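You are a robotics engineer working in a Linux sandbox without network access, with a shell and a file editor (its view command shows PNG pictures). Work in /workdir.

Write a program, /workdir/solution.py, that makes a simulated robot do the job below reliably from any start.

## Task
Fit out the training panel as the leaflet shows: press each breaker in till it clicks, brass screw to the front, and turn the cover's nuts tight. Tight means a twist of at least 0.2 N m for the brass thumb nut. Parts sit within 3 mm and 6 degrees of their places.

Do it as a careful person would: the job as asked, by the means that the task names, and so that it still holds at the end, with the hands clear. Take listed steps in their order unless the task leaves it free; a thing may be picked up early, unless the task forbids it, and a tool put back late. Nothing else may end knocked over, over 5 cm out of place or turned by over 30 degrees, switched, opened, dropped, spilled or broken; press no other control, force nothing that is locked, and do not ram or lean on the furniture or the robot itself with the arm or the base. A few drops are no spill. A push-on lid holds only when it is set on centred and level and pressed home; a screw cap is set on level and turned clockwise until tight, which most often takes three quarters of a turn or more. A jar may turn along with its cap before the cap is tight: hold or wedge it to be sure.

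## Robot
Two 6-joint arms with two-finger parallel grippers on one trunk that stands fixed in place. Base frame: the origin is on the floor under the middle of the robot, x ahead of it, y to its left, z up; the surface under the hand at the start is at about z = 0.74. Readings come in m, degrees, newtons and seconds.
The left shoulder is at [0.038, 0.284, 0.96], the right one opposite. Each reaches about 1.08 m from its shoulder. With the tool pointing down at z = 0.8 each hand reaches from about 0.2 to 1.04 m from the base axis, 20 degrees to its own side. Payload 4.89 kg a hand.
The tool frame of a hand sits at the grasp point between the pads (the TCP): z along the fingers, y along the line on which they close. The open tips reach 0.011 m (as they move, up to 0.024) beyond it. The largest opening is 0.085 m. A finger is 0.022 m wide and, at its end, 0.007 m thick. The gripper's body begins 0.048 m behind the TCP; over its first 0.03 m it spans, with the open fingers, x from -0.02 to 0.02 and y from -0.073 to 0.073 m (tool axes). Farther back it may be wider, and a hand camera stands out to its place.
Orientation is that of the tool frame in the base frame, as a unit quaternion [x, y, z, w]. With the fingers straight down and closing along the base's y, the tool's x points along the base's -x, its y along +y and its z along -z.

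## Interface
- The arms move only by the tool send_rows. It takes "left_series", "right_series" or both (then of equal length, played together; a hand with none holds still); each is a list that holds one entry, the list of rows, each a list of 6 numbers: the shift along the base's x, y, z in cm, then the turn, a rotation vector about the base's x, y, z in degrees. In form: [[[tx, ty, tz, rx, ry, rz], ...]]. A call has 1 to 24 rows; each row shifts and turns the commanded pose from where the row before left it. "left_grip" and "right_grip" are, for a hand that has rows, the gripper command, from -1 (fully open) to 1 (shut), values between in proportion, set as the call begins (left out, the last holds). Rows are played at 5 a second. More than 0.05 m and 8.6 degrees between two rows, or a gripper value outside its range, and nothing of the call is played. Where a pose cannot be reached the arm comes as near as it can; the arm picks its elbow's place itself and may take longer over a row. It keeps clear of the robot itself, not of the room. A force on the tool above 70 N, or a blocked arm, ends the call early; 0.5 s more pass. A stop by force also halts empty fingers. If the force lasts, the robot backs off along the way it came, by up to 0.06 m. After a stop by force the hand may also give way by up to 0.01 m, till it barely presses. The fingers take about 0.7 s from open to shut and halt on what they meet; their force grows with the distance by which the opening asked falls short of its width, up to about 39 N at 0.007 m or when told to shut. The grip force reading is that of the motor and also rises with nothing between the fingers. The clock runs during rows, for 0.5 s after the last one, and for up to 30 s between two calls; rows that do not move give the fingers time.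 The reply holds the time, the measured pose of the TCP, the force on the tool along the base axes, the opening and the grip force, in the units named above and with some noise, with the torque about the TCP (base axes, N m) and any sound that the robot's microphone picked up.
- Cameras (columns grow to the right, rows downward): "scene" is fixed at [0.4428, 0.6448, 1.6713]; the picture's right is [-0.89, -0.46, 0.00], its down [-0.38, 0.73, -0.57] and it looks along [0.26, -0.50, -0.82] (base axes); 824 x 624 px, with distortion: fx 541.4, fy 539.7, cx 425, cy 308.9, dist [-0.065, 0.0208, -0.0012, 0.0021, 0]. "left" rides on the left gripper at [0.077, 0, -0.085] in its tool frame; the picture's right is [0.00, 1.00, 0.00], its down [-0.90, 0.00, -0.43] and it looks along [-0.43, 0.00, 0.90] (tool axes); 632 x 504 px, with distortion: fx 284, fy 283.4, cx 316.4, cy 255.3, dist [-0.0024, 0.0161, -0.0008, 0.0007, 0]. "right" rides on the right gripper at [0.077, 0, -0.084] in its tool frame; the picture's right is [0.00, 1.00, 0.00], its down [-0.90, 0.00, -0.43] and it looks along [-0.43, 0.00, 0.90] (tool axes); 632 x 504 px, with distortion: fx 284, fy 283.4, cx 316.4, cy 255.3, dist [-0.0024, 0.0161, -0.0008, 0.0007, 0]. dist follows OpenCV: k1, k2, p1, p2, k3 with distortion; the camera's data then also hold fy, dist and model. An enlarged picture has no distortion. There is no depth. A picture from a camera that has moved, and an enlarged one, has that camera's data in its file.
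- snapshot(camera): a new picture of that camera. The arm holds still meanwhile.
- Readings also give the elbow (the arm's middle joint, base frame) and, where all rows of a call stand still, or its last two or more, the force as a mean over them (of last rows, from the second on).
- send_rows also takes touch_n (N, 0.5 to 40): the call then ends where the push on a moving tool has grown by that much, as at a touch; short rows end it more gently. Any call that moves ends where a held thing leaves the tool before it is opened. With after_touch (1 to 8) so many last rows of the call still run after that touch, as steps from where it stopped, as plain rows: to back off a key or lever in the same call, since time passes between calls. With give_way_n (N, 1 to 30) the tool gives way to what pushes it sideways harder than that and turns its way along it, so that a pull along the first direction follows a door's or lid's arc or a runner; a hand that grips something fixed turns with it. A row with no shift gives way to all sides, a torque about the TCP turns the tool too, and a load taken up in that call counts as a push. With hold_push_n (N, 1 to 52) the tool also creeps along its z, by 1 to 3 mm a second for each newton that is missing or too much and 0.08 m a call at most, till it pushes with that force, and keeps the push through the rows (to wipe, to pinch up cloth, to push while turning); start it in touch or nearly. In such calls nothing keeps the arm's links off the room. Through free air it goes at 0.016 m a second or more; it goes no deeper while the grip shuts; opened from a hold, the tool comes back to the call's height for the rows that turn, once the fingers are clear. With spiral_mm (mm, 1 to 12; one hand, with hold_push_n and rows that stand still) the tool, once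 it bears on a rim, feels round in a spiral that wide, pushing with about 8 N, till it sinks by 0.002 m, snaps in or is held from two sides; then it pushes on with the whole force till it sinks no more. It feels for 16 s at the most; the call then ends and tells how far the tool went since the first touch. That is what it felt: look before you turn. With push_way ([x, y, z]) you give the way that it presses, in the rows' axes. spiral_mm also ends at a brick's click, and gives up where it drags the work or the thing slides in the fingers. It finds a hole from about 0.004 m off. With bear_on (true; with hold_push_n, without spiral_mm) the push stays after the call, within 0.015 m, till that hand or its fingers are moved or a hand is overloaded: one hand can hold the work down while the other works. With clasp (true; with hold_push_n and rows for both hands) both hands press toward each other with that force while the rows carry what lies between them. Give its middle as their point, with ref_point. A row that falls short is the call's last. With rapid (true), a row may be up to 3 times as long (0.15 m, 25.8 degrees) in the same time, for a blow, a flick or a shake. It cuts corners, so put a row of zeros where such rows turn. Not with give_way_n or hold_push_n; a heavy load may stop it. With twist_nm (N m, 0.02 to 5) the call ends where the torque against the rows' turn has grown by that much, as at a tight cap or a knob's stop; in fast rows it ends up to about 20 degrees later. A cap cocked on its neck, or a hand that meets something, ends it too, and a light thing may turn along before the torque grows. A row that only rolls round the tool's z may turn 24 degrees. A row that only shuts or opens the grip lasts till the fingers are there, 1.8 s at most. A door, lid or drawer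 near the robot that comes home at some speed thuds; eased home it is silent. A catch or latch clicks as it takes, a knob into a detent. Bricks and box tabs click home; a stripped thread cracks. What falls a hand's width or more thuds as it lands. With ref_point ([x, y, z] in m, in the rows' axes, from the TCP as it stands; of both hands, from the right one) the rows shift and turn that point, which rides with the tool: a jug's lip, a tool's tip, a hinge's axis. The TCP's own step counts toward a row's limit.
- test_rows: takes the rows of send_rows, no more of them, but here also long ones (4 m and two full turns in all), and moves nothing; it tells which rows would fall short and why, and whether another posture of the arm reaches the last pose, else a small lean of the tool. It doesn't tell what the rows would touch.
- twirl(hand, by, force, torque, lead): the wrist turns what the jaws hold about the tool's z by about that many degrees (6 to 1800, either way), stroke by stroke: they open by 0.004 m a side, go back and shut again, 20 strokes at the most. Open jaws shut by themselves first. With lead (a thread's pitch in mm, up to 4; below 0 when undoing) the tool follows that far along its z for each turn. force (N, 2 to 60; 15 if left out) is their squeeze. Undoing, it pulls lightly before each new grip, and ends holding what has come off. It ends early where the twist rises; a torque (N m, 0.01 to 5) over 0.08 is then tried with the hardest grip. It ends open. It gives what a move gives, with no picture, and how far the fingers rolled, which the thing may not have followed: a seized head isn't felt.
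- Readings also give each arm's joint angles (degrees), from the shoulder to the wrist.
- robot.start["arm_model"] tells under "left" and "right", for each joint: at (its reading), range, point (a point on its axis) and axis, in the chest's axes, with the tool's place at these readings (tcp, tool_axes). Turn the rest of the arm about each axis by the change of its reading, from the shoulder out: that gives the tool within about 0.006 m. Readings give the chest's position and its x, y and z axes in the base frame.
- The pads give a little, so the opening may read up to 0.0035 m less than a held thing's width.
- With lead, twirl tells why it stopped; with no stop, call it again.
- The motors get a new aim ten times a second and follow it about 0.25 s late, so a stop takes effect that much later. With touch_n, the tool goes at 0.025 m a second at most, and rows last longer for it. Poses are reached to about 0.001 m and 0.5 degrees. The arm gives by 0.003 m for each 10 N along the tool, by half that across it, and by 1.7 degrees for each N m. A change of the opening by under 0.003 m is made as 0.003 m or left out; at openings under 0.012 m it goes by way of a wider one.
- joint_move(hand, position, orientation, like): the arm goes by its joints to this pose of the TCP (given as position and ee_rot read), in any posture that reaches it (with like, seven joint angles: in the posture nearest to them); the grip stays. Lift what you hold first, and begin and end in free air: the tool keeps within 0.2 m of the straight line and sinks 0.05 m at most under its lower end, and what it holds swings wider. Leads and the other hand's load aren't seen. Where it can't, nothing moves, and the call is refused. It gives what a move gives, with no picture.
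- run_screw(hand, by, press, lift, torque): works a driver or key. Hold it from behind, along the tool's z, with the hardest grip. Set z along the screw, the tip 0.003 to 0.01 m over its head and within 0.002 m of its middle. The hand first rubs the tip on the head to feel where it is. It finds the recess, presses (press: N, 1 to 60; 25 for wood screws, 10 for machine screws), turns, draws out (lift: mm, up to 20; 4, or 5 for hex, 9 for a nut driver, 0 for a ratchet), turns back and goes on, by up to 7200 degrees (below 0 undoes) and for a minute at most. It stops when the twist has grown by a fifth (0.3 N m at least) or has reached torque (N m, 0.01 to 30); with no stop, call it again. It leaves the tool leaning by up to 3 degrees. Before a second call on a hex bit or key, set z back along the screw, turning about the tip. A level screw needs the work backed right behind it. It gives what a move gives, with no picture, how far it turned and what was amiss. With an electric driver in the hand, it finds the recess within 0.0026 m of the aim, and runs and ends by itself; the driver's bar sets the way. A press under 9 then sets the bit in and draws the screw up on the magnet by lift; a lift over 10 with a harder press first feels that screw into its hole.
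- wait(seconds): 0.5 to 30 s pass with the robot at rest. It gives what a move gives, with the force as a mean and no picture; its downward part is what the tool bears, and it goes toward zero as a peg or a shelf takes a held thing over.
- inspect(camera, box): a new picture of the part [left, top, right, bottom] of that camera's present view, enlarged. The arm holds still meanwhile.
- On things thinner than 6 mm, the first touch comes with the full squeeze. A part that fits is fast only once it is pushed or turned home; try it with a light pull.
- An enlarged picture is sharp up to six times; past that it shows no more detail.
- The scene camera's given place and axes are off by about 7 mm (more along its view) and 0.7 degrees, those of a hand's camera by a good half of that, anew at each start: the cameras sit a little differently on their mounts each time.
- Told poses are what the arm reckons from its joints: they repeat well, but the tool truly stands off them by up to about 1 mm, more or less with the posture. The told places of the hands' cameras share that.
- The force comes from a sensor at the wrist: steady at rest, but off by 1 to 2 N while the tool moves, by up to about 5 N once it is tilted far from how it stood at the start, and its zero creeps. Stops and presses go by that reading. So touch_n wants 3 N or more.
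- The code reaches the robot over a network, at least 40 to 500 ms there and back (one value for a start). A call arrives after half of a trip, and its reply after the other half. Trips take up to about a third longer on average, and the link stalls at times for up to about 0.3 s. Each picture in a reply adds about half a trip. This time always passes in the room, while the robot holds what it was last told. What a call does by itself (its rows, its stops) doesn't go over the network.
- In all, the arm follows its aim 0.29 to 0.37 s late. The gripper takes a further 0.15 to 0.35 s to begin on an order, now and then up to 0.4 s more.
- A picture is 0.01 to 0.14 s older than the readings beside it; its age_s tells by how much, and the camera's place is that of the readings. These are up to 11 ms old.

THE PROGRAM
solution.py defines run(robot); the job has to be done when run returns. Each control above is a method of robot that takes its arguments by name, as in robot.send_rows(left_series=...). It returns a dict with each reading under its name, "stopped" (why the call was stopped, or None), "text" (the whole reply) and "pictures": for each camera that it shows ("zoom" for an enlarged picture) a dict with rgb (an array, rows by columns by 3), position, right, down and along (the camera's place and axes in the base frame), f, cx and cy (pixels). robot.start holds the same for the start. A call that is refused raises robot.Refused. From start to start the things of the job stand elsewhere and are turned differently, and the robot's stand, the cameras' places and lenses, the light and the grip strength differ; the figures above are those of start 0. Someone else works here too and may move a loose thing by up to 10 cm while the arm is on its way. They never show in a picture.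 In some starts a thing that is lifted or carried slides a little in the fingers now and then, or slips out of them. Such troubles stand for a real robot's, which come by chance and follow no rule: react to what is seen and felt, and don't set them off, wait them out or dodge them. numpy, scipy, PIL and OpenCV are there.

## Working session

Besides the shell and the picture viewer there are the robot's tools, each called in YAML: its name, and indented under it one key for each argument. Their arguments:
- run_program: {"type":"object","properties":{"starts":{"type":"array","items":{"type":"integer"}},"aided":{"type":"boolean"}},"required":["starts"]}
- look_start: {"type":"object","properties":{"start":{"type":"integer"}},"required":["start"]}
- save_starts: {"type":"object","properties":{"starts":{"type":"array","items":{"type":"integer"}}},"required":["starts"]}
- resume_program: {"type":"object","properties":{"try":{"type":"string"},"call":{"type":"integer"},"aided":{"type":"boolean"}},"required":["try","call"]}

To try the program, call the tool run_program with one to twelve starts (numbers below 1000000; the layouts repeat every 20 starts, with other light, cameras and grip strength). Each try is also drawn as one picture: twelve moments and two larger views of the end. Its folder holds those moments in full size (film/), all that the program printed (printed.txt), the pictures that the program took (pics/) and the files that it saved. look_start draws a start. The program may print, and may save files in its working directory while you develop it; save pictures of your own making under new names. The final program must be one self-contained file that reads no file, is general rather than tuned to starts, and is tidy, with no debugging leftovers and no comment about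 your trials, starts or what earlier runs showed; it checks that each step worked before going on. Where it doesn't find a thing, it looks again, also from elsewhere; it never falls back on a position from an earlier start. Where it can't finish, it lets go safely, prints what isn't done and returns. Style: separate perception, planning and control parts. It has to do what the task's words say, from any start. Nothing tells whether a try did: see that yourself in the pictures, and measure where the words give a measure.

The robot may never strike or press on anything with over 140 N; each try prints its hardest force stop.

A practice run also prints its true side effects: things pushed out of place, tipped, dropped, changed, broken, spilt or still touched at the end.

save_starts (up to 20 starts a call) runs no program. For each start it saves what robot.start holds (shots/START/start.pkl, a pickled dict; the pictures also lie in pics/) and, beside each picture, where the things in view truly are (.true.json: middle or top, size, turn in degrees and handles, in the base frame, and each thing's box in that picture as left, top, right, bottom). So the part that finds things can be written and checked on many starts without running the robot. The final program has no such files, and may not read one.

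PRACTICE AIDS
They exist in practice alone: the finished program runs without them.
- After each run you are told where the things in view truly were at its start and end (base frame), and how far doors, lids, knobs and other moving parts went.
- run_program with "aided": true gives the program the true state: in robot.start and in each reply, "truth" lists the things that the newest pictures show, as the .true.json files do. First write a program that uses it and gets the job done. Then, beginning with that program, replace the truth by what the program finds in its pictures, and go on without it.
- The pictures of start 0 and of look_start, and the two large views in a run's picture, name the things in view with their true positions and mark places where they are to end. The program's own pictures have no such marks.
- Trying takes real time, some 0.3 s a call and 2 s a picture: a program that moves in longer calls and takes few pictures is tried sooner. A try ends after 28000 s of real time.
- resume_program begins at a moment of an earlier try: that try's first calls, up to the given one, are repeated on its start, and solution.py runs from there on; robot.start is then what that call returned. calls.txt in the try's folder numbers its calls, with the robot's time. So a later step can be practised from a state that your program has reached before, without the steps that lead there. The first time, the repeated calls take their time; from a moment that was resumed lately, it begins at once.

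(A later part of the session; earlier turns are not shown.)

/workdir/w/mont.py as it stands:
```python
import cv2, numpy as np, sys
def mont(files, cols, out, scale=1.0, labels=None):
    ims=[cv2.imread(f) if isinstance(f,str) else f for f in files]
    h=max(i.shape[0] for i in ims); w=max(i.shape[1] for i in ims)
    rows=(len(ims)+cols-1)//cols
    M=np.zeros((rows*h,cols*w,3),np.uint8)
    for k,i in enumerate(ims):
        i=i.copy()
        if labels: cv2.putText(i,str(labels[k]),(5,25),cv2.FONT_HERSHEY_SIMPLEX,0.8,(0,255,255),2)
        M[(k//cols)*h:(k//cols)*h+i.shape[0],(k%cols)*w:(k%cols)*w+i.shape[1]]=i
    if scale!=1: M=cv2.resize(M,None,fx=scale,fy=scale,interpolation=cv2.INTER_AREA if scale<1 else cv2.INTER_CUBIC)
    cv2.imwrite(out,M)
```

View /workdir/runs/029_start115/film.png

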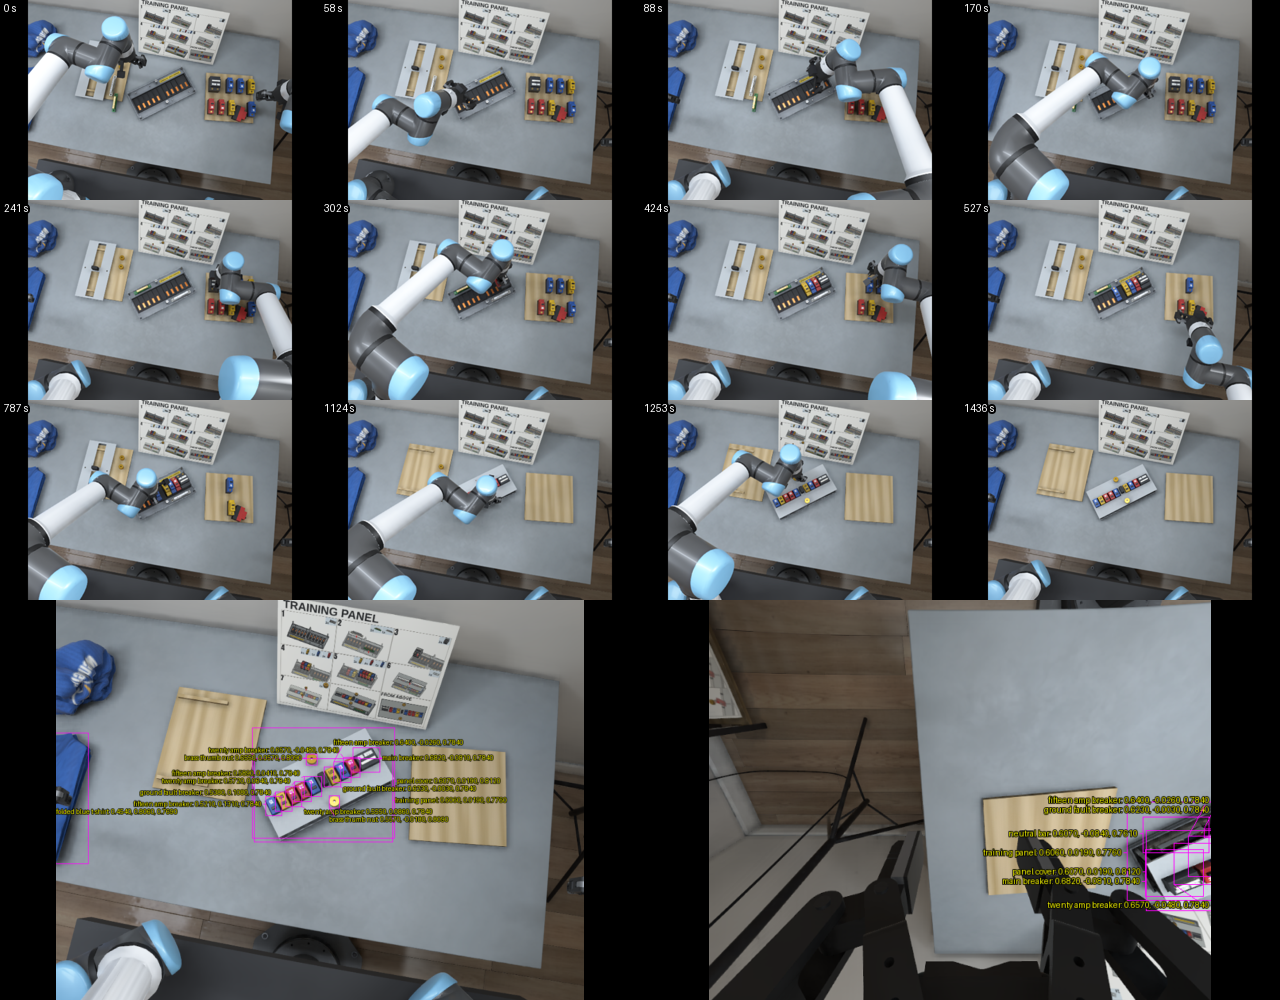

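run_program:
  starts: [116,117,118,119]

```text
start 116: the program ran to its end; ended at 1535 s after 473 calls; force stops 0; side effects: none; picture: runs/030_start116/film.png
truly, at the start (base frame, m): training panel middle [0.733, -0.018, 0.776], turned -91.0 degrees; neutral bar middle [0.7, 0.232, 0.762], turned 0.0 degrees; ground bar middle [0.7, 0.188, 0.762], turned 0.0 degrees; panel cover middle [0.775, 0.344, 0.774], turned 0.0 degrees; main breaker middle [0.837, -0.296, 0.775], turned -27.0 degrees; twenty amp breaker middle [0.689, -0.299, 0.783], turned -101.0 degrees; fifteen amp breaker middle [0.788, -0.417, 0.783], turned -101.0 degrees; ground fault breaker middle [0.778, -0.472, 0.783], turned -101.0 degrees; fifteen amp breaker middle [0.799, -0.362, 0.783], turned -101.0 degrees; twenty amp breaker middle [0.669, -0.401, 0.783], turned -101.0 degrees; twenty amp breaker middle [0.698, -0.247, 0.783], turned -101.0 degrees; ground fault breaker middle [0.679, -0.35, 0.783], turned -101.0 degrees; fifteen amp breaker middle [0.66, -0.452, 0.783], turned -101.0 degrees; brass thumb nut middle [0.81, 0.21, 0.759], turned -90.0 degrees; brass thumb nut middle [0.88, 0.21, 0.759], turned -90.0 degrees; breaker board middle [0.74, -0.361, 0.744], turned -101.0 degrees
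truly, at the end (base frame, m): training panel middle [0.733, -0.018, 0.776], turned -91.0 degrees; neutral bar middle [0.796, 0.063, 0.761], turned -91.0 degrees; ground bar middle [0.67, -0.099, 0.761], turned 89.0 degrees; panel cover middle [0.734, -0.018, 0.812], turned -91.0 degrees; main breaker middle [0.736, 0.108, 0.784], turned -91.0 degrees; twenty amp breaker middle [0.732, -0.074, 0.784], turned -91.0 degrees; fifteen amp breaker middle [0.733, -0.046, 0.784], turned -91.0 degrees; ground fault breaker middle [0.731, -0.13, 0.784], turned -91.0 degrees; fifteen amp breaker middle [0.734, 0.038, 0.784], turned -91.0 degrees; twenty amp breaker middle [0.732, -0.102, 0.784], turned -91.0 degrees; twenty amp breaker middle [0.735, 0.066, 0.784], turned -91.0 degrees; ground fault breaker middle [0.734, 0.01, 0.784], turned -91.0 degrees; fifteen amp breaker middle [0.731, -0.158, 0.784], turned -91.0 degrees; brass thumb nut middle [0.671, -0.017, 0.809], turned -99.0 degrees; brass thumb nut middle [0.795, -0.019, 0.809], turned -116.0 degrees; folded blue t-shirt middle [0.554, 0.756, 0.769], turned -89.0 degrees
Looking again: the ground bar slipped from the grip.
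Looking again: the ground bar slipped from the grip.
Looking again: the main breaker slipped from the grip.
The panel is fitted out.

start 117: the program ran to its end; ended at 1096 s after 351 calls; force stops 0; side effects: none; picture: runs/030_start117/film.png
truly, at the start (base frame, m): training panel middle [0.673, -0.081, 0.776], turned -19.0 degrees; neutral bar middle [0.651, 0.149, 0.762], turned 4.0 degrees; ground bar middle [0.613, 0.1, 0.762], turned -160.0 degrees; panel cover middle [0.716, 0.278, 0.774], turned 3.0 degrees; main breaker middle [0.76, -0.352, 0.783], turned -99.0 degrees; twenty amp breaker middle [0.636, -0.37, 0.783], turned -99.0 degrees; fifteen amp breaker middle [0.74, -0.485, 0.783], turned -99.0 degrees; ground fault breaker middle [0.732, -0.54, 0.783], turned -99.0 degrees; fifteen amp breaker middle [0.748, -0.429, 0.783], turned -99.0 degrees; twenty amp breaker middle [0.62, -0.473, 0.783], turned -99.0 degrees; twenty amp breaker middle [0.644, -0.318, 0.783], turned -99.0 degrees; ground fault breaker middle [0.628, -0.421, 0.783], turned -99.0 degrees; fifteen amp breaker middle [0.613, -0.524, 0.783], turned -99.0 degrees; brass thumb nut middle [0.758, 0.146, 0.759], turned -87.0 degrees; brass thumb nut middle [0.828, 0.15, 0.759], turned -87.0 degrees; cover board middle [0.718, 0.23, 0.749], turned -87.0 degrees
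truly, at the end (base frame, m): training panel middle [0.673, -0.081, 0.776], turned -19.0 degrees; neutral bar middle [0.616, 0.004, 0.761], turned -19.0 degrees; ground bar middle [0.73, -0.166, 0.761], turned 161.0 degrees; panel cover middle [0.673, -0.081, 0.812], turned -20.0 degrees; main breaker middle [0.554, -0.04, 0.784], turned -19.0 degrees; twenty amp breaker middle [0.726, -0.099, 0.784], turned -19.0 degrees; fifteen amp breaker middle [0.7, -0.09, 0.784], turned -19.0 degrees; ground fault breaker middle [0.647, -0.072, 0.784], turned -19.0 degrees; fifteen amp breaker middle [0.805, -0.127, 0.784], turned -19.0 degrees; twenty amp breaker middle [0.594, -0.053, 0.784], turned -19.0 degrees; twenty amp breaker middle [0.752, -0.109, 0.784], turned -19.0 degrees; ground fault breaker middle [0.779, -0.118, 0.784], turned -19.0 degrees; fifteen amp breaker middle [0.62, -0.063, 0.784], turned -19.0 degrees; brass thumb nut middle [0.653, -0.14, 0.809], turned -117.0 degrees; brass thumb nut middle [0.693, -0.022, 0.809], turned -118.0 degrees; folded blue t-shirt middle [0.503, 0.706, 0.769], turned -89.0 degrees
Looking again: the yellow breaker slipped from the grip.
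The panel is fitted out.

start 118: the program ran to its end; ended at 1132 s after 365 calls; force stops 0; side effects: none; picture: runs/030_start118/film.png
truly, at the start (base frame, m): training panel middle [0.712, 0.091, 0.776], turned 7.0 degrees; neutral bar middle [0.698, 0.312, 0.762], turned 1.0 degrees; ground bar middle [0.669, 0.253, 0.762], turned -12.0 degrees; panel cover middle [0.771, 0.426, 0.774], turned 1.0 degrees; main breaker middle [0.802, -0.181, 0.783], turned -86.0 degrees; twenty amp breaker middle [0.685, -0.226, 0.783], turned -86.0 degrees; fifteen amp breaker middle [0.812, -0.315, 0.783], turned -86.0 degrees; ground fault breaker middle [0.816, -0.371, 0.783], turned -86.0 degrees; fifteen amp breaker middle [0.808, -0.259, 0.783], turned -86.0 degrees; twenty amp breaker middle [0.693, -0.33, 0.783], turned -86.0 degrees; twenty amp breaker middle [0.682, -0.174, 0.783], turned -86.0 degrees; ground fault breaker middle [0.689, -0.278, 0.783], turned -86.0 degrees; fifteen amp breaker middle [0.697, -0.382, 0.783], turned -86.0 degrees; brass thumb nut middle [0.806, 0.302, 0.759], turned -60.0 degrees; brass thumb nut middle [0.878, 0.294, 0.759], turned -89.0 degrees; breaker board middle [0.751, -0.273, 0.744], turned -86.0 degrees
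truly, at the end (base frame, m): training panel middle [0.712, 0.091, 0.776], turned 7.0 degrees; neutral bar middle [0.623, 0.143, 0.761], turned 7.0 degrees; ground bar middle [0.801, 0.039, 0.761], turned 7.0 degrees; panel cover middle [0.712, 0.091, 0.812], turned 7.0 degrees; main breaker middle [0.587, 0.076, 0.784], turned 6.0 degrees; twenty amp breaker middle [0.796, 0.101, 0.784], turned 7.0 degrees; fifteen amp breaker middle [0.74, 0.094, 0.784], turned 7.0 degrees; ground fault breaker middle [0.684, 0.088, 0.784], turned 7.0 degrees; fifteen amp breaker middle [0.851, 0.108, 0.784], turned 7.0 degrees; twenty amp breaker middle [0.629, 0.081, 0.784], turned 7.0 degrees; twenty amp breaker middle [0.768, 0.098, 0.784], turned 7.0 degrees; ground fault breaker middle [0.823, 0.104, 0.784], turned 7.0 degrees; fifteen amp breaker middle [0.657, 0.085, 0.784], turned 7.0 degrees; brass thumb nut middle [0.705, 0.153, 0.809], turned -89.0 degrees; brass thumb nut middle [0.719, 0.03, 0.809], turned -103.0 degrees
The panel is fitted out.

start 119: the program ran to its end; ended at 1045 s after 331 calls; force stops 0; side effects: none; picture: runs/030_start119/film.png
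truly, at the start (base frame, m): training panel middle [0.759, 0.061, 0.776], turned -94.0 degrees; neutral bar middle [0.732, 0.325, 0.762], turned -3.0 degrees; ground bar middle [0.73, 0.281, 0.762], turned -3.0 degrees; panel cover middle [0.813, 0.433, 0.774], turned -3.0 degrees; main breaker middle [0.853, -0.168, 0.783], turned -90.0 degrees; twenty amp breaker middle [0.733, -0.204, 0.783], turned -90.0 degrees; fifteen amp breaker middle [0.853, -0.302, 0.783], turned -90.0 degrees; ground fault breaker middle [0.853, -0.358, 0.783], turned -90.0 degrees; fifteen amp breaker middle [0.853, -0.246, 0.783], turned -90.0 degrees; twenty amp breaker middle [0.733, -0.308, 0.783], turned -90.0 degrees; twenty amp breaker middle [0.733, -0.152, 0.783], turned -90.0 degrees; ground fault breaker middle [0.733, -0.256, 0.783], turned -90.0 degrees; fifteen amp breaker middle [0.733, -0.36, 0.783], turned -90.0 degrees; brass thumb nut middle [0.859, 0.291, 0.759], turned 139.0 degrees; brass thumb nut middle [0.92, 0.268, 0.759], turned 157.0 degrees; breaker board middle [0.795, -0.256, 0.744], turned -90.0 degrees
truly, at the end (base frame, m): training panel middle [0.759, 0.061, 0.776], turned -94.0 degrees; neutral bar middle [0.827, 0.139, 0.761], turned -94.0 degrees; ground bar middle [0.691, -0.016, 0.761], turned -94.0 degrees; panel cover middle [0.758, 0.061, 0.812], turned -94.0 degrees; main breaker middle [0.768, 0.187, 0.784], turned -94.0 degrees; twenty amp breaker middle [0.755, 0.005, 0.784], turned -94.0 degrees; fifteen amp breaker middle [0.757, 0.033, 0.784], turned -94.0 degrees; ground fault breaker middle [0.751, -0.051, 0.784], turned -94.0 degrees; fifteen amp breaker middle [0.763, 0.117, 0.784], turned -94.0 degrees; twenty amp breaker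 middle [0.753, -0.023, 0.784], turned -94.0 degrees; twenty amp breaker middle [0.765, 0.145, 0.784], turned -95.0 degrees; ground fault breaker middle [0.761, 0.089, 0.784], turned -94.0 degrees; fifteen amp breaker middle [0.749, -0.078, 0.784], turned -94.0 degrees; brass thumb nut middle [0.821, 0.057, 0.809], turned 113.0 degrees; brass thumb nut middle [0.697, 0.066, 0.809], turned 125.0 degrees
The panel is fitted out.
```

```bash
cd /workdir; md5sum solution.py runs/028_start100/solution.py runs/030_start119/solution.py; cat runs/02[89]_*/printed.txt runs/030_*/printed.txt | sort | uniq -c; grep -l slipped runs/02[89]_*/printed.txt runs/030_*/printed.txt; cat w/pics.py; for r in 028_start102 028_start107; do echo $r; awk '{n=($4=="inspect")?++k:""; printf "%s:%s:%s%s ", $1,$2,substr($4,1,2),n} END{print ""}' runs/$r/calls.txt | tr ' ' '\n' | grep -E ":in|:tw" | tr '\n' ' '; echo; done
```

```text
110d9c1b70d83b1b4a6f8ed0c1e77a26  solution.py
110d9c1b70d83b1b4a6f8ed0c1e77a26  runs/028_start100/solution.py
110d9c1b70d83b1b4a6f8ed0c1e77a26  runs/030_start119/solution.py
      1 Looking again: the fingers did not close on the ground bar.
      1 Looking again: the fingers did not close on the thumb nut.
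      2 Looking again: the ground bar slipped from the grip.
      2 Looking again: the main breaker slipped from the grip.
      7 Looking again: the red breaker slipped from the grip.
      1 Looking again: the yellow breaker slipped from the grip.
     20 The panel is fitted out.
runs/028_start100/printed.txt
runs/028_start105/printed.txt
runs/029_start109/printed.txt
runs/029_start115/printed.txt
runs/030_start116/printed.txt
runs/030_start117/printed.txt
# usage: pics.py run cols scale n n n -> o.png ; n = ordinal of the inspect call
import sys,glob,cv2
from mont import mont
R=sys.argv[1].replace('_','_start'); F=sorted(glob.glob(f'/workdir/runs/{R}/pics/*_zoom.png'))
ns=[int(a) for a in sys.argv[4:]]
mont([cv2.imread(F[n-1])[::-1,::-1].copy() for n in ns],int(sys.argv[2]),'o.png',float(sys.argv[3]),ns)
028_start102
3:5.4:in1 5:8.4:in2 7:11.3:in3 9:14.3:in4 12:20.3:in5 14:23.2:in6 16:26.2:in7 18:29.1:in8 20:41.7:in9 22:47.0:in10 24:50.9:in11 26:54.0:in12 28:58.7:in13 30:63.4:in14 32:66.5:in15 35:74.9:in16 37:78.6:in17 39:81.8:in18 41:86.7:in19 43:91.5:in20 45:94.6:in21 48:110.1:in22 50:143.9:in23 58:161.0:in24 60:167.3:in25 66:180.2:in26 68:184.8:in27 78:205.2:in28 80:208.1:in29 82:211.0:in30 84:214.0:in31 87:220.1:in32 89:222.9:in33 91:225.9:in34 93:228.8:in35 95:232.8:in36 97:236.7:in37 99:240.7:in38 101:244.7:in39 103:278.9:in40 110:293.9:in41 113:300.5:in42 119:312.4:in43 122:321.1:in44 130:338.1:in45 133:345.7:in46 140:361.9:in47 143:373.3:in48 150:390.2:in49 153:396.9:in50 158:408.6:in51 161:417.2:in52 169:434.5:in53 172:442.1:in54 178:456.3:in55 180:460.5:in56 187:476.4:in57 190:483.1:in58 196:497.1:in59 198:501.5:in60 206:518.8:in61 209:526.6:in62 215:540.6:in63 218:550.9:in64 225:565.5:in65 228:572.4:in66 234:585.7:in67 237:594.6:in68 245:611.4:in69 248:618.2:in70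 254:631.4:in71 256:635.5:in72 264:652.6:in73 267:660.5:in74 273:674.4:in75 277:686.7:in76 285:705.7:in77 293:727.4:in78 300:744.8:in79 303:751.9:in80 309:764.8:in81 312:772.5:in82 320:790.7:in83 323:798.5:in84 329:810.9:in85 331:816.4:in86 339:833.5:in87 342:838.7:in88 345:910.7:tw 346:974.5:tw 347:1009.5:tw 350:1013.9:in89 352:1017.7:in90 359:1033.0:in91 362:1038.2:in92 364:1108.2:tw 365:1172.0:tw 366:1210.0:tw 369:1214.3:in93 
028_start107
3:5.2:in1 5:7.8:in2 7:10.5:in3 9:13.2:in4 12:18.9:in5 14:21.5:in6 16:24.2:in7 18:26.9:in8 20:37.3:in9 22:41.9:in10 24:45.4:in11 26:48.3:in12 28:52.7:in13 30:57.4:in14 32:60.3:in15 35:68.2:in16 37:71.6:in17 39:74.5:in18 41:79.2:in19 43:83.7:in20 45:86.5:in21 48:101.8:in22 50:135.3:in23 58:150.3:in24 61:157.7:in25 66:169.2:in26 69:178.7:in27 76:192.0:in28 79:198.6:in29 84:208.6:in30 86:213.1:in31 93:229.2:in32 96:236.8:in33 102:249.8:in34 104:254.6:in35 112:272.3:in36 115:279.8:in37 121:293.0:in38 123:297.8:in39 130:314.0:in40 133:321.2:in41 140:335.8:in42 142:340.5:in43 149:356.9:in44 152:364.1:in45 158:377.3:in46 160:382.0:in47 168:399.5:in48 171:406.8:in49 177:419.3:in50 179:424.0:in51 187:442.0:in52 190:449.2:in53 197:463.6:in54 199:468.3:in55 207:485.7:in56 210:492.2:in57 216:504.7:in58 218:509.4:in59 226:526.8:in60 229:533.4:in61 235:546.1:in62 237:550.8:in63 245:568.0:in64 248:574.7:in65 254:587.2:in66 257:595.7:in67 265:612.4:in68 268:619.9:in69 274:631.9:in70 276:636.2:in71 285:655.0:in72 287:657.7:in73 289:660.3:in74 291:663.0:in75 294:668.7:in76 296:671.4:in77 298:674.0:in78 300:676.7:in79 302:681.4:in80 304:685.1:in81 306:688.8:in82 308:692.4:in83 310:709.8:in84 317:723.5:in85 320:727.3:in86 323:797.0:tw 324:860.4:tw 325:897.2:tw 328:901.1:in87 330:904.6:in88 337:918.6:in89 340:923.6:in90 342:991.9:tw 343:1055.4:tw 344:1093.9:tw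 347:1097.8:in91 
```

```bash
cd /workdir/w; python3 pics.py 028_102 4 0.6 26 27 34 40 && cp o.png miss102.png; python3 pics.py 028_107 4 0.6 70 71 77 84 && cp o.png miss107.png; python3 -c "
import cv2,numpy as np
a,b=cv2.imread('miss102.png'),cv2.imread('miss107.png');cv2.imwrite('misses.png',np.vstack([a,b]))"
```

```text
(no output)
```

View /workdir/w/misses.png

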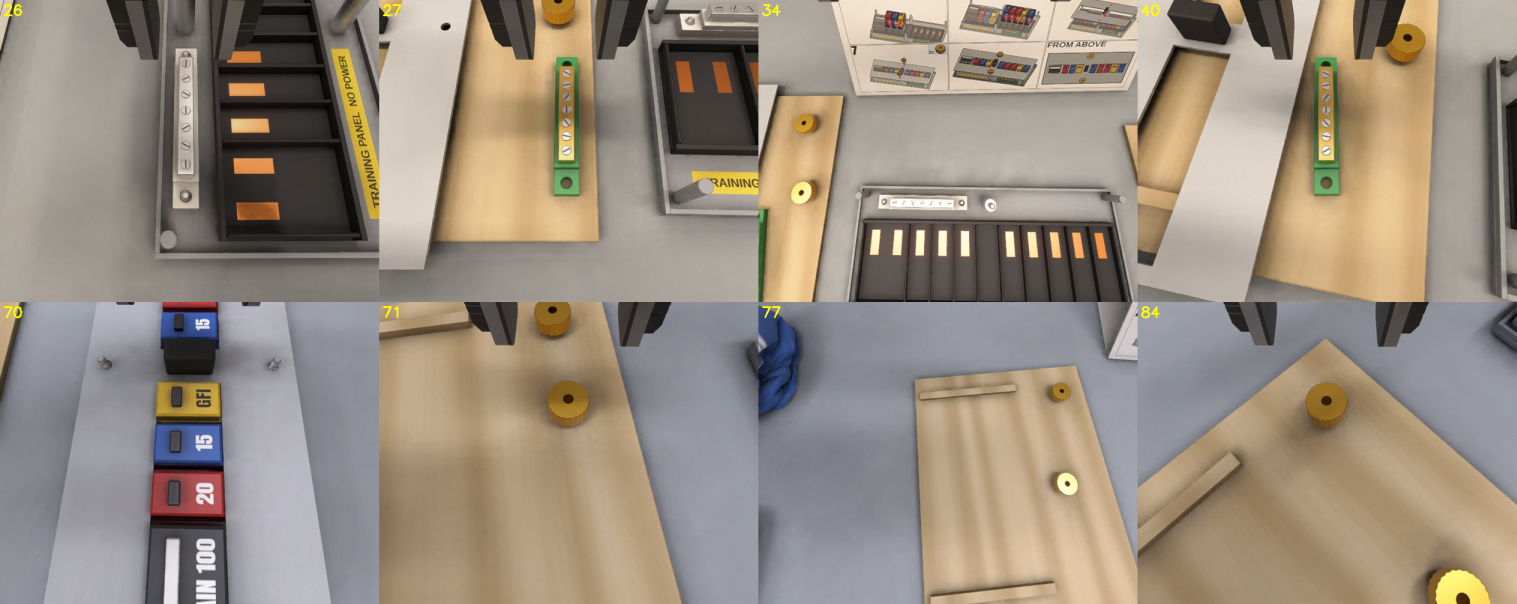

